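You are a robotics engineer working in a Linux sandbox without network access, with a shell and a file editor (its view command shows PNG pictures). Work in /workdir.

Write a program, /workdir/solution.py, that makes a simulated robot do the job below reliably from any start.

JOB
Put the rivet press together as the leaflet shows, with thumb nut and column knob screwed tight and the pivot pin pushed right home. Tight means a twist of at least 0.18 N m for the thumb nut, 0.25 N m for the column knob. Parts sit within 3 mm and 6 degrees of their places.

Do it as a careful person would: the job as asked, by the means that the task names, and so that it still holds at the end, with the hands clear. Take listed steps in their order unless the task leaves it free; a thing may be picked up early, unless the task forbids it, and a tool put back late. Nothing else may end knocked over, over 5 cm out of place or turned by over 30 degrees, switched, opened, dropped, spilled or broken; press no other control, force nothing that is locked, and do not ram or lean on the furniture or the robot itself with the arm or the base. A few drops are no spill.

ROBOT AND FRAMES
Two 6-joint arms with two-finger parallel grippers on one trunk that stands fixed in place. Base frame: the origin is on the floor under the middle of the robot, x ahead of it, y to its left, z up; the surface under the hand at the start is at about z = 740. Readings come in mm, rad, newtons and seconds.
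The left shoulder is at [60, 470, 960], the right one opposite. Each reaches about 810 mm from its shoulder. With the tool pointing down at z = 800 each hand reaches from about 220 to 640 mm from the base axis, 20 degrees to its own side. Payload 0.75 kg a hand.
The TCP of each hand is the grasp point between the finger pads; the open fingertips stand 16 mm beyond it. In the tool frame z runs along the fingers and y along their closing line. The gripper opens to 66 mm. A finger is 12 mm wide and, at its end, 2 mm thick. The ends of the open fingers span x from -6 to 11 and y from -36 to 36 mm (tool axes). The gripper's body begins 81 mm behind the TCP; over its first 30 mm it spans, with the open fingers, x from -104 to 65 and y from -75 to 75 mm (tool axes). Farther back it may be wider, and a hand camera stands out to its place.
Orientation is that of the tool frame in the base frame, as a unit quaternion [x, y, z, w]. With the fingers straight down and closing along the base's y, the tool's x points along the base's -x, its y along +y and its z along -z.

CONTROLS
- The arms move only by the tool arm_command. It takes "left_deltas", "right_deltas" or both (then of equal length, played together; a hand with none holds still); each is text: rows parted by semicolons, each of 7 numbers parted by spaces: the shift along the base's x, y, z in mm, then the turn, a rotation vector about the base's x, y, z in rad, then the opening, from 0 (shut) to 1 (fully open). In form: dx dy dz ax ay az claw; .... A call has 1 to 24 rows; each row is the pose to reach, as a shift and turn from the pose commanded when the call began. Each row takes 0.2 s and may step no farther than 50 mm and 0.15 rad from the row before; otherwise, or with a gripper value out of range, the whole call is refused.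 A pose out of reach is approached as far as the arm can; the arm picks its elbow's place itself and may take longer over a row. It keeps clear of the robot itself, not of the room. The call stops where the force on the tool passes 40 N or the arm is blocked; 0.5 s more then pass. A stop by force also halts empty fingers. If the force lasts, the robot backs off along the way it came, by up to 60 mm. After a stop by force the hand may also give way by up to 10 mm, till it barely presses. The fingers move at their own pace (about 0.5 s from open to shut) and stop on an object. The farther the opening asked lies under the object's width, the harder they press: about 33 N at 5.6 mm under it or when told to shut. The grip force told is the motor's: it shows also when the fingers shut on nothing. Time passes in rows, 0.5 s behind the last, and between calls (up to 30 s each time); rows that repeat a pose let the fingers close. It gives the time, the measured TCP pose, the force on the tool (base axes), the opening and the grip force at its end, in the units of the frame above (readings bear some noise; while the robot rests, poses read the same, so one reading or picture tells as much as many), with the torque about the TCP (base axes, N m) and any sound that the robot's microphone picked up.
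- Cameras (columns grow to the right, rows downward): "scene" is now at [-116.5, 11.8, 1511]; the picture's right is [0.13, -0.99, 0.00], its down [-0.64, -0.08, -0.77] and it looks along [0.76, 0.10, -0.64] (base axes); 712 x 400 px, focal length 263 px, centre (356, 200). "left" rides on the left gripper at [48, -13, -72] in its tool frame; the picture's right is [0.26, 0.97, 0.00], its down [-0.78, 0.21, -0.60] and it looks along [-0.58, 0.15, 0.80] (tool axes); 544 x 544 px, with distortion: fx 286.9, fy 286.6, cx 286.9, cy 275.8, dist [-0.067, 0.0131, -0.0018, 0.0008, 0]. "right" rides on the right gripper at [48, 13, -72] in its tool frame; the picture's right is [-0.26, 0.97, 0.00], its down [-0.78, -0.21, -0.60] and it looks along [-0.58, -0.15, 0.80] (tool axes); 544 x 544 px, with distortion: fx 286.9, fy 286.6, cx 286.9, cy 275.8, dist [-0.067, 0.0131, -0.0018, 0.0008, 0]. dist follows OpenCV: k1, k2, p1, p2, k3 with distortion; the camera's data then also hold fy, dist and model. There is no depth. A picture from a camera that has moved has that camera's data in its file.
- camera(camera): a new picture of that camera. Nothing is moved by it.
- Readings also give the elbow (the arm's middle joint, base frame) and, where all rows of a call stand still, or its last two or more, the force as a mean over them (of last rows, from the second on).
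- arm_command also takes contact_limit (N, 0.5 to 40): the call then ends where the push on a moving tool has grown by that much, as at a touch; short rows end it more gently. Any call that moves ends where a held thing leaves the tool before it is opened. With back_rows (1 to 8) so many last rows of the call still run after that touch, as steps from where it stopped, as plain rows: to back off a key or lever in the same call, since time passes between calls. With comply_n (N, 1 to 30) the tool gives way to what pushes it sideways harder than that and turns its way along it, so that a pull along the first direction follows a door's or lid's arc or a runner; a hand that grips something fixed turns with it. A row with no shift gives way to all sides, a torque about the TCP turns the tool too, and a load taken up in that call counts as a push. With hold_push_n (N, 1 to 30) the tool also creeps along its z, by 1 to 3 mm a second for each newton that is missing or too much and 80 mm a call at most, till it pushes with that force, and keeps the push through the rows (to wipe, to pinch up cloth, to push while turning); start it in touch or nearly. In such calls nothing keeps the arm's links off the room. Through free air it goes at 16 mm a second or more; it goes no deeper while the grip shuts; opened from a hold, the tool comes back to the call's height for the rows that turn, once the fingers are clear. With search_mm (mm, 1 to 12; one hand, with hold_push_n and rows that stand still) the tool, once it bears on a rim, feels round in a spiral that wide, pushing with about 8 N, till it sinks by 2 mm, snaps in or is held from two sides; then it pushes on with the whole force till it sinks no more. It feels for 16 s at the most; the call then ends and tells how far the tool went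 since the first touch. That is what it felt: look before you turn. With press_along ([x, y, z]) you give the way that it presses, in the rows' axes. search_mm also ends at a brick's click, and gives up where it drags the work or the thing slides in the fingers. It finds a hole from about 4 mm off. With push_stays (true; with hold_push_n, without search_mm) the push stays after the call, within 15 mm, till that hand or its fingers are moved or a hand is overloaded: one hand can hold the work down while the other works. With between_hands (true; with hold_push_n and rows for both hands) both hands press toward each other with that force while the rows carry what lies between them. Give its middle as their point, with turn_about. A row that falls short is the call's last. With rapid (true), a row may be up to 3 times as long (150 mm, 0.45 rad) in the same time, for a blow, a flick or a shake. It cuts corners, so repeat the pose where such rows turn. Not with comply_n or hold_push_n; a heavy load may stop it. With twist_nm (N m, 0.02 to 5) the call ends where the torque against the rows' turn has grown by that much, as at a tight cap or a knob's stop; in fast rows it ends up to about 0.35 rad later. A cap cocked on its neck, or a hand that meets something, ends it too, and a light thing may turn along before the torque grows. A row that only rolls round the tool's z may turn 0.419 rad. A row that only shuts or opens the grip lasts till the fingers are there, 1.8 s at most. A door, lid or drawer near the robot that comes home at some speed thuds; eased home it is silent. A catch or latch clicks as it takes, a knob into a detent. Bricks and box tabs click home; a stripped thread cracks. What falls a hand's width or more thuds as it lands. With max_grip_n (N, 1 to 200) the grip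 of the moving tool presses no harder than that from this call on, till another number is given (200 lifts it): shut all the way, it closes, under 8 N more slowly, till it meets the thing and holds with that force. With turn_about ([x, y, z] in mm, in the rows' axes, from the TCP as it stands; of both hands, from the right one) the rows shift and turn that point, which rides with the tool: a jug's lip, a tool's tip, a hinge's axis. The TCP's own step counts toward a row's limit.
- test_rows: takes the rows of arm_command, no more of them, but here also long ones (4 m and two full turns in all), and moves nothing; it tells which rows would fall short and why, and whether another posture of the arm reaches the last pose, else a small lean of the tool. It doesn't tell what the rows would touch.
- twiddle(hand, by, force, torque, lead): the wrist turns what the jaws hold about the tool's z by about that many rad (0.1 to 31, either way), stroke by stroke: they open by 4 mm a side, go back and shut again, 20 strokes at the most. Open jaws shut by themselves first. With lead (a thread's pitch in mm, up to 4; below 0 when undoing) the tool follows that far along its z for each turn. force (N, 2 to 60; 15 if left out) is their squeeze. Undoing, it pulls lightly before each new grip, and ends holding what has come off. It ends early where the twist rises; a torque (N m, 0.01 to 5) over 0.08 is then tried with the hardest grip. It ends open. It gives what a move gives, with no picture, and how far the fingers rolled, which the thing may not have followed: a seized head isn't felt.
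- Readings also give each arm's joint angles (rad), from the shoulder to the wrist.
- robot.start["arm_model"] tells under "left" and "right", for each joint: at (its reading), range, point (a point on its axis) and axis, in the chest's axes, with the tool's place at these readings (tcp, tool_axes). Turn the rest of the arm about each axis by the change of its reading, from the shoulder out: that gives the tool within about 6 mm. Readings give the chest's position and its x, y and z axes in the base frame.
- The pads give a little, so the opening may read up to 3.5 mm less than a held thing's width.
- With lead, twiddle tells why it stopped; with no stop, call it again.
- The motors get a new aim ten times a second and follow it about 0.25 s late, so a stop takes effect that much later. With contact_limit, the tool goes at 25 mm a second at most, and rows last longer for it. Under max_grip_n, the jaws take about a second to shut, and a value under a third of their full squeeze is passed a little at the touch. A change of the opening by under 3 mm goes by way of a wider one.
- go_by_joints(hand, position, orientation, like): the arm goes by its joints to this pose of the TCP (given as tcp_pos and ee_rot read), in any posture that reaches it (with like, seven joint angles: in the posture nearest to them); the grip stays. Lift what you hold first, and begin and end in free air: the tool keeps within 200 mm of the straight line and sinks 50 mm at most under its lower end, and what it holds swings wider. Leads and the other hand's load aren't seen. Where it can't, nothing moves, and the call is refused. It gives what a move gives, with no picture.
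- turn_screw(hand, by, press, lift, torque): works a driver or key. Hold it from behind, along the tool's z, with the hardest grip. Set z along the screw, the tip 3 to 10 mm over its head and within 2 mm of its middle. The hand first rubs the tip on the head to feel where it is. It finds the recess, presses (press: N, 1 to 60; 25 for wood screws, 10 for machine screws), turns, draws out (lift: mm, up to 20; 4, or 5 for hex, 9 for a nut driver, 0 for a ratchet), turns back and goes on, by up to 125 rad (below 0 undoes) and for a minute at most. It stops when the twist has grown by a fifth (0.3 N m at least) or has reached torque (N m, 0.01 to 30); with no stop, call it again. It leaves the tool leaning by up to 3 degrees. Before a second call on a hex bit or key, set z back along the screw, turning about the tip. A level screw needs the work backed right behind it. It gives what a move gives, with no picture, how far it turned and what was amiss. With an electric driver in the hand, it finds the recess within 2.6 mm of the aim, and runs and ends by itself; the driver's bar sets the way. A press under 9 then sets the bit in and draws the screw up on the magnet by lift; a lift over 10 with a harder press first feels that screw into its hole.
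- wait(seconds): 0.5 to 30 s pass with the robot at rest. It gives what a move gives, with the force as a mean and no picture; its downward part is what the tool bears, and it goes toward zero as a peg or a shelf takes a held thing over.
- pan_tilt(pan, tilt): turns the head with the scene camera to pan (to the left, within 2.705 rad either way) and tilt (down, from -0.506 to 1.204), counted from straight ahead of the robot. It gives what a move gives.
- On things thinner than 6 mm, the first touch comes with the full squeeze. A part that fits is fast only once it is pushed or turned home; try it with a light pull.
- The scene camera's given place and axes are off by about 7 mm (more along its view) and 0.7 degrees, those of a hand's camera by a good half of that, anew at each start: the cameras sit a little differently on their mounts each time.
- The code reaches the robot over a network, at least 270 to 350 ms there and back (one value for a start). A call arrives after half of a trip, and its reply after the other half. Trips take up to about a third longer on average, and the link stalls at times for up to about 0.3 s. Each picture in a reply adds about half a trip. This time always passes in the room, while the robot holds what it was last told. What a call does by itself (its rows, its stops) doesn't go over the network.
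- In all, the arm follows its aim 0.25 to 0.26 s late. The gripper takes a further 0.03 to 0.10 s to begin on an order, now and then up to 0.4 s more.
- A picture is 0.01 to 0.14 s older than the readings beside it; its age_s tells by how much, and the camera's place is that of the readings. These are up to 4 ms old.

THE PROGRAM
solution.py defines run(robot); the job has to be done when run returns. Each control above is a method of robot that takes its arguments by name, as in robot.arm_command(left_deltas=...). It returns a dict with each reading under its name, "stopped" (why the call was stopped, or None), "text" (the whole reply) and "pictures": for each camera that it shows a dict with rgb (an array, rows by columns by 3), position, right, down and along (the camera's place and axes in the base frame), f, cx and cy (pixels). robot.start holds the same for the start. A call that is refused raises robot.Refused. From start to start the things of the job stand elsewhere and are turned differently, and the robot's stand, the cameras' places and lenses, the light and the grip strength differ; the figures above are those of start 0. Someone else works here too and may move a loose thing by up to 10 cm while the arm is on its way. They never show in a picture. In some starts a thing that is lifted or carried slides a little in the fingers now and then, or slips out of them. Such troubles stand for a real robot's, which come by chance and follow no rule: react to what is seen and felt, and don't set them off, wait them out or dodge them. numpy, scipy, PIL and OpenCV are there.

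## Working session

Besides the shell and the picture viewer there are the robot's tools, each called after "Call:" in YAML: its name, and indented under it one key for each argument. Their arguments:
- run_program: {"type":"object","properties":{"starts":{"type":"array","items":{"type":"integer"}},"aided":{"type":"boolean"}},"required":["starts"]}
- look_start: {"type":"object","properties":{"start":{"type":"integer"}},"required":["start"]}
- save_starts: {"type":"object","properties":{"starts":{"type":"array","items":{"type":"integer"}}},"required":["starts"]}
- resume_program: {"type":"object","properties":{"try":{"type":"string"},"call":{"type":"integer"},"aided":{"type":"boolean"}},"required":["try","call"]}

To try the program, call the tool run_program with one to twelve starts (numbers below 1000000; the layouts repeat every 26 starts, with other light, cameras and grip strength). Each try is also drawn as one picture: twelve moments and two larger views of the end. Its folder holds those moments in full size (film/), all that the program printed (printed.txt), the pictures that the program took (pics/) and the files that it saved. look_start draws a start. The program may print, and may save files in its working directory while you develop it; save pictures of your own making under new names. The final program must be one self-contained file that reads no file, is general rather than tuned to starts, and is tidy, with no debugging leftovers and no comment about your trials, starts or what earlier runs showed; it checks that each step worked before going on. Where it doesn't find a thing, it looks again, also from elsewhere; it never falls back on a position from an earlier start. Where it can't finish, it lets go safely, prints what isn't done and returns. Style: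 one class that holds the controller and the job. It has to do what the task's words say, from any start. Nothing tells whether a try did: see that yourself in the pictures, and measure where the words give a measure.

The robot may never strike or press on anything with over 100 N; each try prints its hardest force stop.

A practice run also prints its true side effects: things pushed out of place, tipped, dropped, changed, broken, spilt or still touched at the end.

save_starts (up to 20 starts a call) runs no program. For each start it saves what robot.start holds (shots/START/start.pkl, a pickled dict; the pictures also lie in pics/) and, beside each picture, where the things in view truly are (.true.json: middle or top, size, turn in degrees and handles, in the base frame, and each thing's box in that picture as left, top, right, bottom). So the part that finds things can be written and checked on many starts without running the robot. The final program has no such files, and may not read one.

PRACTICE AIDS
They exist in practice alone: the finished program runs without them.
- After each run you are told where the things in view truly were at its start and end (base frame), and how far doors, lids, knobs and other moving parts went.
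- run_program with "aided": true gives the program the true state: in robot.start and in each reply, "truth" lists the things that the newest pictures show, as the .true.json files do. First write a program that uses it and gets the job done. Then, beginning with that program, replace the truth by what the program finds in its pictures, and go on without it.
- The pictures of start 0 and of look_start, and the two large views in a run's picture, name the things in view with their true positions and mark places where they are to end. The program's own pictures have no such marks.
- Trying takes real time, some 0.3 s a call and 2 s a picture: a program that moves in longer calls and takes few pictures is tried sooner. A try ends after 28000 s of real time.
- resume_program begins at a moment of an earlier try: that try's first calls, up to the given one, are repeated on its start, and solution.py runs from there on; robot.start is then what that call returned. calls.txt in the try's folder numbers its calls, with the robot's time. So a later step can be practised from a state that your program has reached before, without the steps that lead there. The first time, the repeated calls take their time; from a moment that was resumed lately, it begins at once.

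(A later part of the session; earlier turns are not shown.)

```bash
cd /workdir; cat src/c_arm.py src/d_parts.py src/e_state.py
```

```text
from b_see import *


# ---------------------------------------------------------------- arms

SHOULDER = np.array([60.0, 470.0, 960.0])
UPPER_ARM, FOREARM, TOOL_LENGTH = np.array([60.0, 0.0, 300.0]), 300.0, 199.7
FLANGE = np.array([[0, 0, 1], [0, 1, 0], [-1, 0, 0.0]])
# The joints are the waist, shoulder, elbow, forearm roll, wrist pitch and wrist roll, kept off their stops.
JOINTS_LOW = np.array([-2.0, -1.2, 0.44, -2.2, 0.3, -2.9])
JOINTS_HIGH = np.array([2.0, 1.15, 2.7, 2.2, 2.05, 2.9])
JOINT_STIFFNESS = np.array([150.0, 300.0, 300.0, 150.0, 170.0, 100.0])  # N m / rad
JOINT_FRICTION = np.array([3.5, 17.0, 11.0, 3.0, 6.0, 4.0]) / 1000  # how far a joint trails its aim
DOWN = np.diag([-1.0, 1.0, -1.0])


def links(shoulder, q):
    """The tool's pose at these joint angles, and a point and the direction of each joint's axis."""
    waist = turn(EZ * q[0])
    elbow = shoulder + waist @ turn(EY * q[1]) @ UPPER_ARM
    forearm = waist @ turn(EY * (q[1] + q[2] - np.pi / 2))
    wrist = elbow + FOREARM * forearm[:, 0]
    pitched = forearm @ turn(EX * q[3]) @ turn(EY * q[4])
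    return Record(tool=pose(wrist + TOOL_LENGTH * pitched[:, 0], pitched @ turn(EX * q[5]) @ FLANGE),
                  points=np.array([shoulder, shoulder, elbow, wrist, wrist, wrist]),
                  axes=np.array([EZ, waist[:, 1], waist[:, 1], forearm[:, 0], pitched[:, 1], pitched[:, 0]]))


def joint_angles(shoulder, T):
    """Joint angles for one tool pose or a stack; out of reach the elbow comes out stretched."""
    x, y, z = np.moveaxis(T[..., :3, 3] - TOOL_LENGTH * T[..., :3, 2] - shoulder, -1, 0)
    upper, crank = norm(UPPER_ARM), np.arctan2(UPPER_ARM[0], UPPER_ARM[2])
    waist = np.arctan2(y, x)
    bend = np.arccos(np.clip((x * x + y * y + z * z - upper ** 2 - FOREARM ** 2) / (2 * upper * FOREARM), -1, 1))
    lean = np.arctan2(np.hypot(x, y), z) - np.arctan2(FOREARM * np.sin(bend), upper + FOREARM * np.cos(bend))
    M = (spun(EY, np.pi / 2 - lean - bend) @ spun(EZ, -waist) @ T)[..., :3, :3] @ FLANGE.T
    return np.stack([waist, lean - crank, bend + crank, np.arctan2(M[..., 1, 0], -M[..., 2, 0]),
                     np.arccos(np.clip(M[..., 0, 0], -1, 1)), np.arctan2(M[..., 0, 1], M[..., 0, 2])], -1)


def strain(q):
    """How awkward a posture is: 0 at ease, growing toward the limits, inf beyond them."""
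    margin = np.minimum(q - JOINTS_LOW, JOINTS_HIGH - q)
    cost = (np.maximum(1 - margin / 0.35, 0) ** 2).sum(-1) + 0.15 * q[..., 3] ** 2 + 0.03 * q[..., 5] ** 2
    return np.where(margin.min(-1) > 0, cost, np.inf)


def leverage(arm, point):
    """How a point of the tool moves and turns with each joint (6 x 6)."""
    return np.c_[cross(arm.axes, point - arm.points), arm.axes].T


# ---------------------------------------------------------------- hands

FULL_GAP = 66.0
PAD = np.array([2.7, 0.0, 12.0])  # where the fingers pinch, in the tool frame
LEFT_CAMERA = pose((48.2, -12.75, -71.9), turn(turn_vector([[0.2557, -0.776, -0.5768], [0.9668, 0.2052, 0.1528],
                                                            [0, -0.5966, 0.8025]])))
RIGHT_CAMERA = np.diag([1, -1, 1, 1.0]) @ LEFT_CAMERA @ np.diag([-1, 1, 1, 1.0])
# A finger's straight edges and its solids, with the jaws shut; the other finger is its mirror image.
FINGER_LINES = np.array([[(7.5, 0.0, 16.8), (-2.1, 0.0, 16.5)], [(-2.2, 0.0, 15.8), (-26.1, 6.6, -50.6)],
                         [(7.6, 1.8, 17.8), (17.6, 23.1, -31.8)], [(1.6, 1.9, -0.8), (-17.4, 7.0, -54.0)]])
FINGER = [solid(corners) for corners in (
    [(7.6, 0, 16.5), (-2.2, 0, 16.5), (7.6, 1.6, 16.5), (-2.2, 1.6, 16.5), (-27.5, 7, -50), (-25.5, 7, -57),
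     (17.5, 6, -36), (16.5, 25, -32), (17.5, 8, -58)],
    [(17.5, 6, -36), (16.5, 25, -32), (26.5, 6, -47), (28.5, 7, -53), (24.5, 7, -59), (24.5, 28, -45),
     (26.5, 28, -52), (22.5, 28, -58)],
    [(19.5, 7, -56), (-19.5, 7, -56), (19.5, 7, -80), (-19.5, 7, -80), (19.5, 28, -56), (19.5, 28, -80)])]
# The rail, the camera, the housing on the back of the hand and the wrist.
PALM = [solid([(x, y, z) for x in xs for y in ys for z in zs]) for xs, ys, zs in (
    ((-23, 23), (-76, 76), (-100, -70)), ((23, 65), (-26, 26), (-105, -69)), ((-105, -23), (-25, 25), (-140, -84)),
    ((-40, 40), (-42, 42), (-225, -100)))]


def skin_of(solids):
    """Points on the solids of a hand, closest together toward the fingertips."""
    weights = np.array([(i, j, 32 - i - j) for i in range(33) for j in range(33 - i)]) / 32
    points = np.vstack([s.corners for s in solids] + [weights @ face for s in solids for face in s.faces])
    cell = np.select([points[:, 2] > -4, points[:, 2] > -40, points[:, 2] > -68], [3.0, 6.0, 10.0], 15.0)
    first = np.unique(np.c_[np.floor(points / cell[:, None]), cell], axis=0, return_index=True)[1]
    return points[first]


FINGER_SKIN, PALM_SKIN = skin_of(FINGER), skin_of(PALM)


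def finger_frames(gap):
    return [pose(EY * side * gap / 2, np.diag([1, side, 1])) for side in (1, -1)]


def hand_skin(gap):
    """Points on the hand (tool frame), and the extra berth that each needs for its distance from the pads."""
    points = np.vstack([apply(T, FINGER_SKIN) for T in finger_frames(gap)] + [PALM_SKIN])
    return points, 0.05 * np.maximum(PAD[2] - 10 - points[:, 2], 0)


def hand_solids(tool, gap):
    return [(s, tool @ T) for T in finger_frames(gap) for s in FINGER] + [(s, tool) for s in PALM]


def mask_fingers(view, tool, gap):
    covered = np.zeros(view.clear.shape, np.uint8)
    for part, T in hand_solids(tool, gap)[:2 * len(FINGER)]:
        pixels = np.clip(project(view, apply(T, part.corners))[0], -3000, 3000)
        cv2.fillConvexPoly(covered, cv2.convexHull(np.rint(pixels).astype(np.int32)), 1)
    view.clear = cv2.dilate(covered, np.ones((9, 9), np.uint8)) == 0


def camera_mount(view, nominal, gap):
    """Where a camera really sits on its hand, from the edges of the fingers in its picture."""
    along = np.linspace(0.06, 0.94, 30)[:, None]
    lines = [apply(T, a + (b - a) * along[::4 if norm(b - a) < 20 else 1])
             for a, b in FINGER_LINES for T in finger_frames(gap)]
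    points = np.vstack(lines)
    tangents = np.vstack([np.tile(unit(line[-1] - line[0]), (len(line), 1)) for line in lines])
    prior = np.diag([1 / 2.5 ** 2] * 3 + [1 / 0.005 ** 2] * 3)
    view.T = nominal
    for spread in np.repeat([12, 8, 5, 3, 2, 1, 1, 0.7], 2):
        pixels, depth, normal, slope = trace(view, points, tangents)
        offset, trust = edge_offsets(view, pixels, normal, spread)
        weight = 0.3 * trust * in_sight(view, pixels, depth) / spread ** 2
        J = -np.c_[slope, cross(points - view.T[:3, 3], slope)]
        view.T = nudged(view.T, np.linalg.solve(prior + J.T @ (J * weight[:, None]),
                                                prior @ difference(nominal, view.T) + J.T @ (weight * offset)))
    return view.T
from c_arm import *


# ---------------------------------------------------------------- the press

TABLE = 740.0
BOARD = 9.0
PLATFORM = shape(200, box((-200, 190), (-650, 650), (TABLE, 840), "black"))

BODIES = {
    "foot": shape(5, box((-60, 60), (-90, 90), (0, 22), "teal", 2), box((-11, 11), (44, 66), (22, 116), "steel", 1),
                  post(0, 55, (116, 130), 7.8, "steel", 1), post(0, -50, (22, 40), 32, "teal", 0.3),
                  post(0, -50, (22, 40), 12.4), post(-42, -5, (22, 35), 6, "steel", 1),
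                  post(42, -5, (22, 40), 5.8, "steel", 1)),
    "die board": shape(8, box((-125, 125), (-100, 100), (0, BOARD), "board", 0.5),
                       box((35, 65), (-80, -50), (BOARD, 20), "wood"), box((-80, -40), (-69, -56), (BOARD, 17), "wood"),
                       post(50, 0, (BOARD, 17), 5, "wood"), post(50, 60, (BOARD, 17), 7, "wood")),
    "ram board": shape(8, box((-125, 125), (-100, 100), (0, BOARD), "board", 0.5),
                       box((-28, 8), (42, 78), (BOARD, 38), "wood"), post(-10, 0, (BOARD, 17), 14, "wood"),
                       box((62, 88), (59, 83), (BOARD, 27), "wood"), box((66, 84), (21, 33), (BOARD, 24), "wood"),
                       box((-38, -31), (-75, -55), (BOARD, 26), "wood"),
                       box((-15, -8), (-75, -55), (BOARD, 26), "wood")),
    "die": shape(2, post(0, 0, (0, 14), 11.6, "brass", 0.5), post(0, 0, (14, 28), 22, "brass", 0.7)),
    "guide": shape(3, box((-53, 53), (-8, 14), (0, 8), "orange"), box((-22, 22), (-14, -8), (0, 32), "orange", 0.5),
                   post(-42, 3, (0, 8), 7), post(42, 3, (0, 8), 7)),
    "thumb nut": shape(2, post(0, 0, (0, 24), 14, "steel"), post(0, 0, (24, 36), 26.5, "steel")),
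    "spacer": shape(3, box((-18, 18), (-18, 18), (0, 64), "steel"), box((-11.4, 11.4), (-11.4, 11.4), (0, 64))),
    "head": shape(4, box((-18, 18), (-73, 73), (0, 32), "teal"), box((-11.4, 11.4), (41.1, 63.9), (0, 32)),
                  box((-16, -7.7), (-31.6, 0.6), (32, 87), "teal"), box((7.7, 16), (-31.6, 0.6), (32, 87), "teal"),
                  box((-7.7, 7.7), (-31.6, 0.6), (32, 63), "teal"), post(0, -52.5, (32, 35), 30.7, "teal"),
                  post(0, -52.5, (32, 35), 24.7), post(0, -52.5, (0, 32), 14.6),
                  rod((-16, -15.5, 75.2), (16, -15.5, 75.2), 8.8)),
    "knob": shape(2.5, post(0, 0, (0, 14), 29.6, "black"), post(0, 0, (14, 30), 37.3, "black")),
    "spring": shape(2, post(0, 0, (0.5, 26), 21, "steel", 1), post(0, 0, (0.5, 26), 17)),
    "ram": shape(2.5, post(0, 0, (0, 9), 10.6, "brass"), post(0, 0, (9, 78), 13.8, "steel", 0.5),
                 post(0, 0, (78, 90), 24.8, "black", 1)),
    "lever": shape(3, box((-6.8, 6.8), (14, 82), (8.5, 24.5), "black"), rod((0, 14, 20), (0, -26, 39), 9, "steel"),
                   rod((0, -26, 39), (0, -78, 66), 17.8, "red"), rod((-6.8, 71.5, 15), (6.8, 71.5, 15), 8.8)),
    "pin": shape(2, post(0, 0, (0, 38), 7.8, "steel", 1), post(0, 0, (38, 54), 17, "brass")),
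}
from d_parts import *


# ---------------------------------------------------------------- the job

# What a hand's readings may be off by: joint zeros, tool and shoulder places, stray (which changes as the arm
# moves) and the camera's mount.
HAND_DOUBT = np.r_[np.array([1.3, 0.8, 0.9, 4.5, 1.2, 0.8]) * DEG, [3.0] * 3, [2.0] * 3,
                   [0.7] * 3, [0.3 * DEG] * 3, [0.3] * 3, [0.15 * DEG] * 3]
STRAY = np.arange(12, 18)


class Setback(Exception):
    """A step that did not work out."""


class RivetPressJob:
    """Drives both arms, keeps track of hands and parts with a Kalman filter, and does the assembly."""

    def __init__(self, robot):
        self.robot = robot
        self.hands = []
        for side, name, nominal in ((1, "left", LEFT_CAMERA), (-1, "right", RIGHT_CAMERA)):
            mount = camera_mount(develop(robot.start["pictures"][name]), nominal, robot.start[name + "_finger_gap"])
            self.hands.append(Record(
                name=name, side=side, shoulder=SHOULDER * (1, side, 1), mount=mount, error=np.zeros(24),
                slots=24 * len(self.hands) + np.arange(24), read=None, aim=None, opening=FULL_GAP, load=None,
                sag=np.zeros(6), friction=JOINT_FRICTION.copy(), going=np.zeros(6)))
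        self.things = {name: Record(name=name, body=body, T=None, holder=None, slots=48 + 6 * i + np.arange(6))
                       for i, (name, body) in enumerate(BODIES.items())}
        self.cov = np.diag(np.r_[HAND_DOUBT, HAND_DOUBT, np.ones(6 * len(BODIES))] ** 2)
        self.note(robot.start)

    # ------------------------------------------------------------ where hands and things are

    def other(self, hand):
        return self.hands[hand is self.hands[0]]

    def note(self, reply):
        """Takes in the readings of a reply."""
        for hand in self.hands:
            read = pose(reply[hand.name + "_tcp_pos"], Rotation.from_quat(reply[hand.name + "_ee_rot"]).as_matrix())
            if hand.read is not None:
                moved = difference(read, hand.read)
                kept = np.exp(-max(norm(moved[:3]) + 150 * norm(moved[3:]) - 0.6, 0) / 200)
                stray = hand.slots[STRAY]
                hand.error[STRAY] *= kept
                self.cov[stray] *= kept
                self.cov[:, stray] *= kept
                self.cov[stray, stray] += (1 - kept ** 2) * HAND_DOUBT[STRAY] ** 2
            hand.read, hand.q = read, joint_angles(hand.shoulder, read)
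            hand.gap = reply[hand.name + "_finger_gap"]
            hand.force = np.array(reply.get(hand.name + "_mean force", reply[hand.name + "_ft_force"]))
        return reply

    def tool(self, hand, q=None, error=None):
        """Where the tool truly is at the given joint readings (by default the present ones)."""
        q, error = hand.q if q is None else q, hand.error if error is None else error
        return nudged(links(hand.shoulder + error[9:12], q + error[:6]).tool @ pose(error[6:9]), error[STRAY])

    def camera(self, hand, error=None):
        error = hand.error if error is None else error
        return self.tool(hand, error=error) @ nudged(hand.mount, error[18:])

    def posture(self, hand, T):
        """The joint readings at which the tool truly is at T (one pose or a stack)."""
        stray = hand.error[STRAY]
        T = pose(T[..., :3, 3] - stray[:3], turn(-stray[3:]) @ T[..., :3, :3]) @ pose(-hand.error[6:9])
        return joint_angles(hand.shoulder + hand.error[9:12], T) - hand.error[:6]

    def place(self, thing):
        """A thing's pose in the base frame; that of a held thing is kept in the tool frame."""
        return self.tool(thing.holder) @ thing.T if thing.holder else thing.T

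    def believe(self, thing, T, cov, holder=None):
        """Starts afresh with a thing at the base frame pose T."""
        back = inverse(self.tool(holder)) if holder else np.eye(4)
        axes = np.kron(np.eye(2), back[:3, :3])
        thing.T, thing.holder = back @ T, holder
        self.cov[thing.slots] = self.cov[:, thing.slots] = 0
        self.cov[np.ix_(thing.slots, thing.slots)] = axes @ cov @ axes.T

    def standing(self, *without):
        """(body, pose) of each thing whose place is known."""
        return [(t.body, self.place(t)) for t in self.things.values()
                if t.T is not None and not any(t is w for w in without)]

    def sensitivity(self, hand, frame):
        """How frame(hand, error=...) is nudged by each entry of the filter's state."""
        J, T = np.zeros((6, len(self.cov))), frame(hand)
        for slot, step in zip(hand.slots, 1e-4 * np.eye(24)):
            J[:, slot] = difference(frame(hand, error=hand.error + step), T) / 1e-4
        return J

    def correct(self, change):
        for hand in self.hands:
            hand.error += change[hand.slots]
        for thing in self.things.values():
            if thing.T is not None:
                thing.T = nudged(thing.T, change[thing.slots])

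    def snap(self, hand):
        """A new picture from a hand's camera."""
        view = develop(self.robot.camera(camera=hand.name)["pictures"][hand.name])
        view.hand, view.T, view.fits = hand, self.camera(hand), {}
        mask_fingers(view, self.tool(hand), hand.gap)
        return view

    def measure(self, view, thing):
        """Corrects hands and things by what the picture shows of one thing; tells whether it was seen."""
        hand, mate = view.hand, self.other(view.hand)
        for last in (False, True):
            view.T, T = self.camera(hand), self.place(thing)
            view.screens = hand_solids(self.tool(mate), mate.gap)
            H = -lever_arm(T[:3, 3] - view.T[:3, 3]) @ self.sensitivity(hand, self.camera)
            if thing.holder:
                tool = self.tool(thing.holder)
                H += lever_arm(T[:3, 3] - tool[:3, 3]) @ self.sensitivity(thing.holder, self.tool)
            H[:, thing.slots] = np.kron(np.eye(2), tool[:3, :3] if thing.holder else np.eye(3))
            doubt = H @ self.cov @ H.T
            fit = view.fits[thing.name] = fit_pose([view], thing.body, T, doubt, self.standing(thing))
            if fit is None or fit.match < 0.35 or fit.share < 0.15 or fit.surprise > 6:
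                return False
            gain = self.cov @ H.T @ np.linalg.inv(doubt)
            self.correct(gain @ fit.step)
            if last or norm(fit.step[:3]) < 8:
                self.cov -= gain @ (doubt - fit.cov) @ gain.T
                self.cov = (self.cov + self.cov.T) / 2
                view.T = self.camera(hand)
                return True

    def look(self, hand):
        """Takes a picture and measures every known thing in it, the largest first."""
        view = self.snap(hand)
        sizes = {}
        for thing in self.things.values():
            if thing.T is not None:
                T = self.place(thing)
                distance = norm(apply(T, thing.body.middle) - view.T[:3, 3])
                share = in_sight(view, *project(view, apply(T, thing.body.point))).mean()
                if share > 0.15 and distance < 450:
                    sizes[thing.name] = share * thing.body.radius / distance
        view.seen = {name for name in sorted(sizes, key=sizes.get, reverse=True)
                     if self.measure(view, self.things[name])}
        view.maps = {}
        return view
```

```bash
cd /workdir; cat src/f_move.py src/g_view.py tools/dev.py tools/build.py tools/lay.py
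```

```text
class RivetPressJob:
    # ------------------------------------------------------------ moving

    def take_over(self, hand):
        """Commands the pose that the hand has, so that its aim is known exactly."""
        self.note(self.robot.go_by_joints(hand=hand.name, position=hand.read[:3, 3].tolist(),
                                          orientation=Rotation.from_matrix(hand.read[:3, :3]).as_quat().tolist()))

    def send(self, hand, aims, **options):
        """Commands these joint aims as rows; returns why the arm stopped, if it did."""
        poses, last = [], hand.aim
        for T in (links(hand.shoulder, q).tool for q in aims):
            step = difference(T, last)
            poses.extend(between(last, T, int(max(norm(step[:3]) / 49, norm(step[3:]) / 0.148)) + 1))
            last = T
        for first in range(0, len(poses), 24):
            rows = [np.r_[difference(T, hand.aim), hand.opening / FULL_GAP] for T in poses[first:first + 24]]
            text = "; ".join(" ".join(f"{value:.5f}" for value in row) for row in rows)
            reply = self.note(self.robot.arm_command(**{hand.name + "_deltas": text}, **options))
            hand.aim = hand.read if reply["stopped"] else poses[first + len(rows) - 1]
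            if reply["stopped"]:
                hand.going = np.zeros(6)
                return reply["stopped"]
        return None

    def follow(self, hand, path, push=np.zeros(3), free=True, **options):
        """Leads the joints through postures, aiming ahead by their friction and by a push (N) at the pads."""
        aims, anchor, travelled = [], hand.q.copy(), np.zeros(6)
        held = joint_angles(hand.shoulder, hand.aim)
        for q, force in zip(path, np.broadcast_to(push, (len(path), 3))):
            change = q - anchor
            moving = np.abs(change) > np.where(change * hand.going > 0, 0.0002, 0.0007)
            travelled = np.where(moving, np.where(change * hand.going > 0, travelled, 0) + np.abs(change), travelled)
            hand.going, anchor = np.where(moving, np.sign(change), hand.going), np.where(moving, q, anchor)
            held = np.where(moving | (hand.going == 0), q + hand.sag + hand.going * hand.friction, held)
            arm = links(hand.shoulder, q)
            aims.append(held + force @ leverage(arm, apply(arm.tool, PAD))[:3] / 1000 / JOINT_STIFFNESS)
        stopped = self.send(hand, aims, **options)
        if free and not stopped:
            miss = np.clip(held - hand.q - hand.sag - hand.going * hand.friction, -0.03, 0.03) * (travelled > 0)
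            hand.sag += 0.7 * miss
            hand.friction = np.clip(hand.friction + 0.2 * miss * hand.going, 0.4 * JOINT_FRICTION, 2 * JOINT_FRICTION)
        return stopped

    def set_gap(self, hand, gap, **options):
        """Opens or shuts the fingers where the hand is."""
        hand.opening = float(np.clip(gap, 0, FULL_GAP))
        return self.send(hand, [joint_angles(hand.shoulder, hand.aim)] * 2, **options)

    def straight(self, hand, T, step):
        """Postures along the straight way of the tool to T, slowing down at its end."""
        start = self.tool(hand)
        way = difference(T, start)
        count = int((norm(way[:3]) + 150 * norm(way[3:])) / step) + 2
        eased = 1 - (1 - np.arange(1, count + 1) / count) ** 1.5
        path = self.posture(hand, nudged(start, np.outer(eased, way)))
        if path[:, 2].min() < JOINTS_LOW[2] - 0.1 or np.abs(np.diff(path, axis=0)).max() > 1:
            raise Setback("the arm does not reach that far")
        return path

    def slide(self, hand, T, step=12.0):
        """Moves the tool straight to T through free air."""
        self.expect_free(self.follow(hand, self.straight(hand, T, step)))

    def settle(self, hand, T, within, point=PAD, tries=5):
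        """Corrects the hand till a point of the tool frame is that near its place at T; returns what is left."""
        for _ in range(tries):
            left = norm(apply(T, point) - apply(self.tool(hand), point))
            if left < within and norm(difference(T, self.tool(hand))[3:]) < within * DEG:
                break
            self.expect_free(self.follow(hand, [self.posture(hand, T)] * 2))
        return norm(apply(T, point) - apply(self.tool(hand), point))

    @staticmethod
    def expect_free(stopped):
        if stopped:
            raise Setback(stopped)

    # ------------------------------------------------------------ keeping clear

    def obstacles(self, hand, *without):
        """What a hand has to keep clear of: things, the robot's platform and the other arm."""
        mate = self.other(hand)
        return Record(bodies=self.standing(hand.load, *without) + [(PLATFORM, np.eye(4))],
                      arm=self.arm_shape(mate, mate.q, mate.gap))

    def arm_shape(self, hand, q, gap):
        tool = self.tool(hand, q)
        shoulder, _, elbow, wrist = links(hand.shoulder, q + hand.error[:6]).points[:4]
        return Record(tool=tool, solids=hand_solids(tool, gap),
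                      bones=np.vstack([np.linspace(shoulder, elbow, 9), np.linspace(elbow, wrist, 9)]))

    def room(self, hand, T, gap, obstacles, cargo=None, enough=20.0):
        """The least clearance (up to `enough`) of the hand at T and of cargo, given as points of the tool frame."""
        points, berth = hand_skin(gap)
        if cargo is not None:
            points, berth = np.vstack([points, cargo]), np.r_[berth, np.zeros(len(cargo))]
        bones = links(hand.shoulder, self.posture(hand, T) + hand.error[:6]).points[2:4]
        points, berth = np.vstack([apply(T, points), np.linspace(*bones, 9)]), np.r_[berth, np.full(9, 45.0)]
        least = min(enough, (points[:, 2] - berth).min() - TABLE)
        low, high = (points - berth[:, None]).min(0) - enough, (points + berth[:, None]).max(0) + enough
        for body, place in obstacles.bodies:
            middle, half = apply(place, body.middle), np.abs(place[:3, :3]) @ body.bounds.half
            if least > 0 and np.all(middle + half > low) and np.all(middle - half < high):
                least = min(least, (body_distance(body, place, points, enough + berth) - berth).min())
        if least > 0 and obstacles.arm:
            arm = obstacles.arm
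            least = min(least, (cdist(points, arm.bones).min(1) - berth).min() - 60)
            near = cdist(points, [apply(arm.tool, (0, 0, -70))])[:, 0] < 190 + berth
            for part, place in arm.solids if near.any() else ():
                distance = solid_distance(part, apply(inverse(place), points[near]))
                least = min(least, (distance - berth[near]).min() - 12)
        return least

    def cargo(self, hand):
        return apply(hand.load.T, hand.load.body.skin) if hand.load else None

    def passable(self, hand, a, b, obstacles, berth):
        """Whether the hand can go from posture a to b by its joints; near a and b it may be as close as there."""
        gap, cargo = max(hand.gap, hand.opening), self.cargo(hand)
        ends = [self.room(hand, self.tool(hand, q), gap, obstacles, cargo) for q in (a, b)]
        length = np.abs(b - a) @ (550, 550, 400, 200, 220, 110) * 0.6
        share = (np.arange(int(length / 14) + 1) + 0.5) / (int(length / 14) + 1)
        for t in np.random.default_rng(0).permutation(share):
            needed = min(berth, ends[0] - 1 + 0.1 * t * length, ends[1] - 1 + 0.1 * (1 - t) * length)
            if self.room(hand, self.tool(hand, a + t * (b - a)), gap, obstacles, cargo) < needed:
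                return False
        return True

    def lifted(self, hand, q, height):
        """Postures above the given one, drawn toward the shoulder as far as reach demands."""
        T = self.tool(hand, q)
        inward = unit((hand.shoulder - T[:3, 3]) * (1, 1, 0))
        options = self.posture(hand, shifted(T, height * EZ + np.outer(np.linspace(0, height, 6), inward)))
        return list(options[np.isfinite(strain(options))][:1])

    def home_pose(self, hand):
        return pose((330, 400 * hand.side, 1030), turn(EZ * -0.25 * hand.side) @ turn(EY * -0.25) @ DOWN)

    def route(self, hand, goal):
        """Postures that lead to the goal posture clear of everything, or None."""
        obstacles, start = self.obstacles(hand), hand.q
        home = self.posture(hand, self.home_pose(hand))
        ways = [[]]
        for height in (50, 110, 190):
            up, down = self.lifted(hand, start, height), self.lifted(hand, goal, height)
            ways += [up, down, up + down]
        for height in (0, 60, 130):
            ways.append(self.lifted(hand, start, height) + [home] + self.lifted(hand, goal, height))
        random = np.random.default_rng(1)
        for _ in range(60):
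            ways.append([q + random.normal(size=6) * (0.1, 0.15, 0.2, 0.1, 0.15, 0.1) - (0, 0.15, 0, 0, 0, 0)
                         for q in (start, (start + goal) / 2, goal)])
        gap, cargo = max(hand.gap, hand.opening), self.cargo(hand)
        for berth in (18, 9):
            for way in ways:
                stops = [start] + way + [goal]
                if (all(np.isfinite(strain(q)) and self.room(hand, self.tool(hand, q), gap, obstacles, cargo) >= berth
                        for q in way)
                        and all(self.passable(hand, a, b, obstacles, berth) for a, b in zip(stops, stops[1:]))):
                    return stops
        return None

    def travel(self, hand, T):
        """Moves the hand to T on a way that is clear."""
        goal = self.posture(hand, T)
        stops = self.route(hand, goal) if np.isfinite(strain(goal)) else None
        if stops is None:
            raise Setback("there is no clear way for the " + hand.name + " hand")
        path = []
        for a, b in zip(stops, stops[1:]):
            way = difference(self.tool(hand, b), self.tool(hand, a))
            count = int(max(norm(way[:3]) / 30, norm(way[3:]) / 0.11, np.abs(b - a).max() / 0.11)) + 2
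            t = np.arange(1, count + 1)[:, None] / count
            path.extend(a + (b - a) * (t - 0.6 * np.sin(2 * np.pi * t) / (2 * np.pi)))
        self.expect_free(self.follow(hand, path + [goal]))

    def go_home(self, hand):
        if norm(difference(self.home_pose(hand), self.tool(hand))[:3]) > 30:
            self.travel(hand, self.home_pose(hand))
class RivetPressJob:
    # ------------------------------------------------------------ choosing where to look from

    def sighting(self, hand, target, heading, dip, distance, roll=0.0):
        """Tool poses from which the camera sees the target just clear of the fingertips."""
        heading, dip, distance, roll = np.broadcast_arrays(heading, dip, distance, roll)
        ray = spun(EZ, heading) @ spun(EY, dip)
        camera = ray @ spun(EX, roll) @ spun(EY, -0.12) @ pose(axes=np.array([EY, EZ, EX]).T)
        return shifted(camera, target - distance[..., None] * ray[..., :3, 0]) @ inverse(hand.mount)

    def viewpoints(self, hand, points, cost, obstacles, others, screens=()):
        """Tool poses that show most of the points, by rising cost(heading, dip, distance)."""
        grid = [a.ravel() for a in np.meshgrid(np.arange(-180, 180, 12) * DEG, np.array([8, 18, 30, 44, 60, 75]) * DEG,
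                                               [115, 140, 170, 210, 260, 320], [-0.5, -0.25, 0, 0.25, 0.5])]
        poses = self.sighting(hand, points.mean(0), *grid)
        costs = strain(self.posture(hand, poses)) + cost(*grid[:3]) + 0.5 * grid[3] ** 2
        queue = [(costs[i], i, False) for i in np.argsort(costs) if np.isfinite(costs[i])]
        shown = {}
        while queue:
            price, i, checked = heapq.heappop(queue)
            if not checked:
                if i // 5 not in shown:
                    shown[i // 5] = in_the_open((poses[i] @ hand.mount)[:3, 3], points, others, screens).mean()
                heapq.heappush(queue, (price + 4 * (1 - shown[i // 5]), i, True))
            elif self.room(hand, poses[i], FULL_GAP, obstacles) >= 16:
                yield poses[i]

    def go_to_first(self, hand, poses):
        """Travels to the first of a few poses to which there is a way."""
        for T in islice(poses, 6):
            if self.route(hand, self.posture(hand, T)):
                return self.travel(hand, T)
        raise Setback("there is no way to a place to look from")
import sys,os,time,pickle,traceback,re,json,glob
os.environ.setdefault('OMP_NUM_THREADS','1')
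sys.path[:0]=['/workdir/build','/workdir/tools']
from job import *
import job
from sheet import sheet
cv2.setNumThreads(1)
np.set_printoptions(precision=1,suppress=True,linewidth=200)
NAMES={'press foot':'foot','brass die':'die','edge guide':'guide','column spacer':'spacer','press head':'head','return spring':'spring','press ram':'ram','press lever':'lever','pivot pin':'pin','thumb nut':'thumb nut','column knob':'knob','ram board':'ram board','die board':'die board'}
def alltruth(s):
    T={}
    for f in glob.glob(f'/workdir/shots/{s%26}/pics/*.true.json'):
        for t in json.load(open(f))['things']:
            if t['name'] in NAMES: T[NAMES[t['name']]]=t
    return T
def truepose(n,T):
    t=T[n];b=BODIES[n]
    if n=='pin': return pose(t['centre'],turn(EZ*T['ram board']['yaw']*DEG)@turn(EY*np.pi/2))@pose((0,0,-27))
    if t['tilt']: return None
    return pose((*t['centre'][:2],749 if n=='lever' else t['foot_top_z'][0]),turn(EZ*t['yaw']*DEG))
def d6(d): return '[%.1f %.1f %.1f | %.1f %.1f %.1f]'%tuple(np.r_[d[:3],d[3:]/DEG])
def overlay(v,things,scale=2,centre=None,half=None,col=(0,255,0)):
    im=cv2.resize(v.rgb[:,:,::-1],None,fx=scale,fy=scale,interpolation=cv2.INTER_CUBIC);things=list(things)
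    for k,(body,T) in enumerate(things):
        e=visible_edges(v,body,T,things[:k]+things[k+1:]);uv,z=project(v,apply(T,e.points))
        for u in ((uv+.5)*scale-.5).round().astype(int): im[u[1]:u[1]+1+(scale>2.9),u[0]:u[0]+1+(scale>2.9)]=col
    if centre is not None:
        u=np.clip(project(v,np.array(centre,float))[0],half,544-half);im=im[int((u[1]-half)*scale):int((u[1]+half)*scale),int((u[0]-half)*scale):int((u[0]+half)*scale)]
    return im[::-1,::-1].copy() if v.rgb.shape[0]==544 else im
class Rec:
    def __init__(s,robot):
        s.robot=robot;s.start=robot.start;s.Refused=robot.Refused;s.f=open('log.pkl','wb');s.n=0;s.truth={};s.last=robot.start;s.put('start',{},robot.start)
    def put(s,n,k,r):
        pickle.dump((n,k,r),s.f);s.f.flush()
        for t in r.get('truth',[]):
            if t['name'] in NAMES: s.truth[NAMES[t['name']]]=t
        if 'time' in r: s.last=r
    def __getattr__(s,n):
        def f(**k):
            r=getattr(s.robot,n)(**k);s.n+=1;s.put(n,k,r);return r
        return f
def load(d):
    out=[];f=open(d+'/log.pkl','rb')
    while True:
        try: out.append(pickle.load(f))
        except EOFError: return out
def startno(): return int(re.search(r'start(\d+)',os.getcwd()).group(1))
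def loadview(path):
    d=pickle.load(open(path,'rb'));v=develop(d['pic']);v.T=d['T'];v.screens=d['screens'];v.d=d
    if d['tool'] is not None: mask_fingers(v,d['tool'],d['gap'])
    return v
class Dev(RivetPressJob):
    def __init__(s,robot):
        s.out=open('out.txt','w');s.t0=time.time();os.makedirs('views',exist_ok=True)
        super().__init__(Rec(robot))
    def log(s,*a): print('%4d %5.0f'%(s.robot.n,s.robot.last['time']),*a,file=s.out,flush=True)
    def snap(s,hand):
        cam=s.robot.camera
        def spy(**k):
            r=cam(**k);s.pic=r['pictures'][k['camera']];return r
        s.robot.camera=spy
        try: v=super().snap(hand)
        finally: del s.robot.camera
        v.n=s.robot.n;v.pic=s.pic;v.before=s.tool(hand);s.keep(v);return v
    def keep(s,v):
        h=v.hand
        pickle.dump(dict(pic=v.pic,T=v.T,screens=v.screens,tool=v.T@inverse(nudged(h.mount,h.error[18:])),gap=h.gap,hand=h.name,q=h.q,things={n:s.place(t) for n,t in s.things.items() if t.T is not None},fits=v.fits),open('views/%04d.pkl'%v.n,'wb'))
    def look(s,hand,*a,**k):
        v=super().look(hand,*a,**k);s.keep(v)
        s.log('look',hand.name[0],d6(difference(s.tool(hand),v.before)),' '.join('%s%s:%.2f/%.1f'%('' if n in v.seen else '!',n.replace(' ','')[:6],f.match,f.surprise) for n,f in v.fits.items() if f))
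        return v
    def send(s,hand,aims,**k):
        r=super().send(hand,aims,**k)
        if r: s.log('STOP',r)
        return r
    def seed(s,noise=0):
        T=alltruth(startno());r=np.random.default_rng(0)
        for n in T:
            P=truepose(n,T)
            if P is not None:
                sig=np.array([1+noise,1+noise,.3,.003,.003,.02])
                if n in('pin','lever'): sig=np.array([1+noise,1+noise,1,.02,.02,.02])
                s.believe(s.things[n],P,np.diag(sig**2))
    def checkpoint(s,tag):
        pickle.dump({k:v for k,v in s.__dict__.items() if k not in('robot','out','pic')},open('cp_%s.pkl'%tag,'wb'));s.log('CHECKPOINT',tag,'call',s.robot.n+getattr(s,'base',0))
    @classmethod
    def restore(cls,robot,path,base):
        s=cls.__new__(cls);s.__dict__.update(pickle.load(open(path,'rb')));s.out=open('out.txt','w');os.makedirs('views',exist_ok=True);s.robot=Rec(robot);s.base=base
        for n,t in s.things.items(): t.body=BODIES[n]
        return s
import glob,re,os,sys
out=''
for f in sorted(glob.glob('/workdir/src/*.py')):
    s=open(f).read()
    s=re.sub(r'\Afrom \w_\w+ import \*\n','',s)
    s=re.sub(r'\Aclass RivetPressJob:\n','\n',s)
    out+=s
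os.makedirs('/workdir/build',exist_ok=True)
open('/workdir/build/job.py','w').write(out)
compile(out,'job.py','exec')
if 'final' in sys.argv: open('/workdir/solution.py','w').write(out)
print(out.count('\n'),'lines')
import sys;sys.path[:0]=['/workdir/tools','/workdir/src']
from ex import *
N=['press foot','brass die','edge guide','thumb nut','column spacer','press head','column knob','return spring','press ram','press lever','pivot pin']
for s in range(26):
    T=alltruth(s)
    print(s,' '.join('%s%d,%d,%d%s'%(n.split()[1][:2],*np.round(T[n]['centre'][:2]),T[n]['yaw'],'/%d'%T[n]['tilt'] if T[n]['tilt'] and n!='pivot pin' else '') if n in T else '?' for n in N))
T=alltruth(8);print(T['press foot'],T['pivot pin'],list(T))
```

```bash
cd /workdir; python3 tools/lay.py; ls shots | wc -l; ls shots/0 shots/0/pics; ls runs
```

```text
0 fo558,46,-87 di551,183,-145 gu412,189,169/90 nu523,348,-97 sp681,329,10/90 he443,-82,-112/11 kn557,286,172 sp715,-203,-27 ra611,-353,-24 le539,-287,-87 pi469,-205,165
1 fo569,80,155 di450,354,-60 gu384,425,5/5 nu517,307,77 sp394,213,-93 he363,-103,-179/90 kn678,343,95/90 sp356,140,-16 ra633,-380,-123 le543,-245,-90 pi478,-159,158
2 fo473,-70,-70 di493,76,78 gu413,253,37/8 nu508,159,-170 sp564,135,79 he545,-235,-90 kn664,123,120 sp676,-240,166 ra433,-187,3 le543,-395,-90 pi478,-309,160
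3 fo569,11,-85 di397,121,65 gu402,335,47 nu507,132,176 sp700,259,-13 he604,-200,-95 kn673,134,-137/75 sp482,-113,-16 ra422,-62,74 le543,-357,-87 pi473,-275,165
4 fo502,128,125 di560,354,125 gu475,360,-90 nu635,362,168 sp626,500,-113 he677,141,5 kn667,273,-85 sp648,-41,-8 ra397,-34,82 le593,-195,-90 pi528,-109,156
5 fo443,-4,-4 di684,323,-135 gu525,367,-106/8 nu616,6,104 sp554,262,-126 he551,-165,-93 kn625,90,23/21 sp610,-313,9 ra400,-171,-167 le549,-360,-89 pi482,-275,163
6 fo598,55,-88 di440,40,-23 gu474,483,89/6 nu546,316,-130 sp671,230,109/16 he550,-55,100 kn588,208,14 sp582,-344,170 ra535,-364,-163 le543,-245,-90 pi478,-159,162
7 fo578,-91,-98 di400,-53,-69 gu556,191,91 nu613,19,-74 sp619,266,8 he579,-206,-94 kn642,134,79 sp629,-304,161 ra404,-145,-46 le537,-395,-90 pi472,-309,163
8 fo580,-76,-94 di458,339,145 gu443,228,-141/13 nu510,26,134 sp597,359,63/90 he453,-169,-90 kn590,27,89 sp445,-121,59 ra492,-249,130 le535,-404,-93 pi474,-314,156
9 fo425,-41,86 di528,136,-122 gu419,222,-55/9 nu560,231,-15 sp566,411,104 he371,-302,-151 kn614,128,127 sp612,-58,75 ra672,-319,137 le543,-345,-90 pi478,-259,156
10 fo392,72,-117 di408,409,76 gu383,278,-150 nu512,250,138 sp467,459,-45 he607,81,-12 kn569,365,52 sp543,-99,127 ra496,-362,-4 le543,-245,-90 pi478,-159,156
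11 fo583,70,-4 di387,441,-68 gu534,330,-140 nu607,234,170 sp429,151,98 he354,-34,11 kn671,309,40 sp342,-141,171 ra622,-98,127 le543,-245,-90 pi478,-159,158
12 fo557,-23,-92 di601,90,-20 gu380,162,5 nu512,109,-139 sp401,4,142 he563,-159,104 kn575,241,81 sp371,-184,-33 ra419,-81,148 le536,-351,-91 pi472,-264,162
13 fo426,-37,-77 di541,138,-162 gu559,342,12 nu524,77,33 sp385,141,172/90 he584,-183,-70 kn630,216,103 sp395,-265,-178 ra699,-351,169 le543,-345,-90 pi478,-259,161
14 fo475,62,-80 di527,461,4 gu508,353,-37/7 nu599,315,-115 sp626,110,-46 he324,-111,29 kn637,195,17 sp554,-51,-105 ra483,-334,-78 le543,-295,-90 pi478,-209,154
15 fo566,66,-115 di549,514,-158 gu593,208,158 nu545,389,-163 sp476,316,100 he520,-89,-99 kn675,363,170 sp698,-222,-91 ra552,-344,-83 le543,-245,-90 pi478,-159,159
16 fo503,45,-88 di344,105,-37 gu379,226,35 nu583,170,-59 sp500,261,-78 he534,-90,-97 kn647,154,48 sp439,151,-6 ra549,-147,5 le512,-249,-97 pi459,-155,153
17 fo580,40,-91 di427,65,-14 gu534,230,83/22 nu561,137,107 sp700,402,9/90 he609,-122,-74 kn624,296,48 sp410,0,-63 ra336,-214,-44 le546,-299,-88 pi477,-216,165
18 fo554,-2,-98 di524,346,176 gu499,261,107/15 nu560,145,-91 sp454,114,22 he626,-452,106 kn594,277,-27 sp528,-106,-60 ra661,-122,148 le543,-345,-90 pi478,-259,156
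19 fo540,-10,-74 di547,144,1 gu394,347,-141 nu553,283,18 sp627,296,-59 he506,-165,71 kn663,177,-98/74 sp513,-290,175 ra381,-247,46 le543,-345,-90 pi478,-259,160
20 fo403,186,-8 di636,491,-97 gu548,238,-80 nu561,359,45 sp385,537,-144/90 he324,-19,-19 kn663,222,82 sp579,141,-9 ra650,143,76 le543,-145,-90 pi478,-59,156
21 fo577,-9,-85 di428,394,-180 gu502,370,-132/9 nu531,110,82 sp409,102,-89 he416,-118,-84 kn617,233,143 sp377,-262,-141 ra407,14,-80 le535,-354,-95 pi478,-262,151
22 fo541,86,-83 di377,12,179 gu447,363,-87 nu565,344,25 sp326,252,104 he521,9,82/61 kn660,252,7 sp538,-289,-157 ra555,-164,45 le524,-244,-99 pi474,-149,148
23 fo571,-13,-96 di463,99,-26 gu641,177,-88 nu546,140,43 sp325,256,119 he757,-341,-180 kn559,231,-31 sp500,-395,-174 ra435,21,4 le535,-338,-79 pi454,-266,167
24 fo467,185,74 di433,545,137 gu394,346,40 nu524,248,-91/180 sp639,442,176 he545,15,-90 kn615,348,-127 sp395,-96,-144 ra612,108,-109 le543,-145,-90 pi478,-59,160
25 fo579,-31,-166 di401,-115,-146 gu452,266,-151/14 nu546,183,-91 sp348,19,-116 he545,-185,-90 kn581,111,-71 sp438,60,13 ra634,-294,-1 le543,-345,-90 pi478,-259,160
{'name': 'press foot', 'centre': [580.0, -76.0, 805.0], 'size': [120.0, 180.0, 130.0], 'yaw': -94.0, 'tilt': 0, 'foot_top_z': [740.0, 870.0], 'box': [127, 242, 192, 354]} {'name': 'pivot pin', 'centre': [474.0, -314.0, 765.0], 'size': [18.0, 18.0, 54.0], 'yaw': 156.0, 'tilt': 90, 'foot_top_z': [756.0, 774.0]} ['press foot', 'brass die', 'edge guide', 'column spacer', 'press head', 'return spring', 'press ram', 'press lever', 'pivot pin', 'thumb nut', 'column knob', 'ram board', 'die board']
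26
shots/0:
pics
start.pkl

shots/0/pics:
000_left.json
000_left.png
000_left.true.json
000_right.json
000_right.png
000_right.true.json
000_scene.json
000_scene.png
000_scene.true.json
002_start1
004_start1
005_start1
006_start24
007_start10
007_start20
007_start8
008_start20
009_start9
010_start15
011_start15
012_start15
013_start11
014_start11
```

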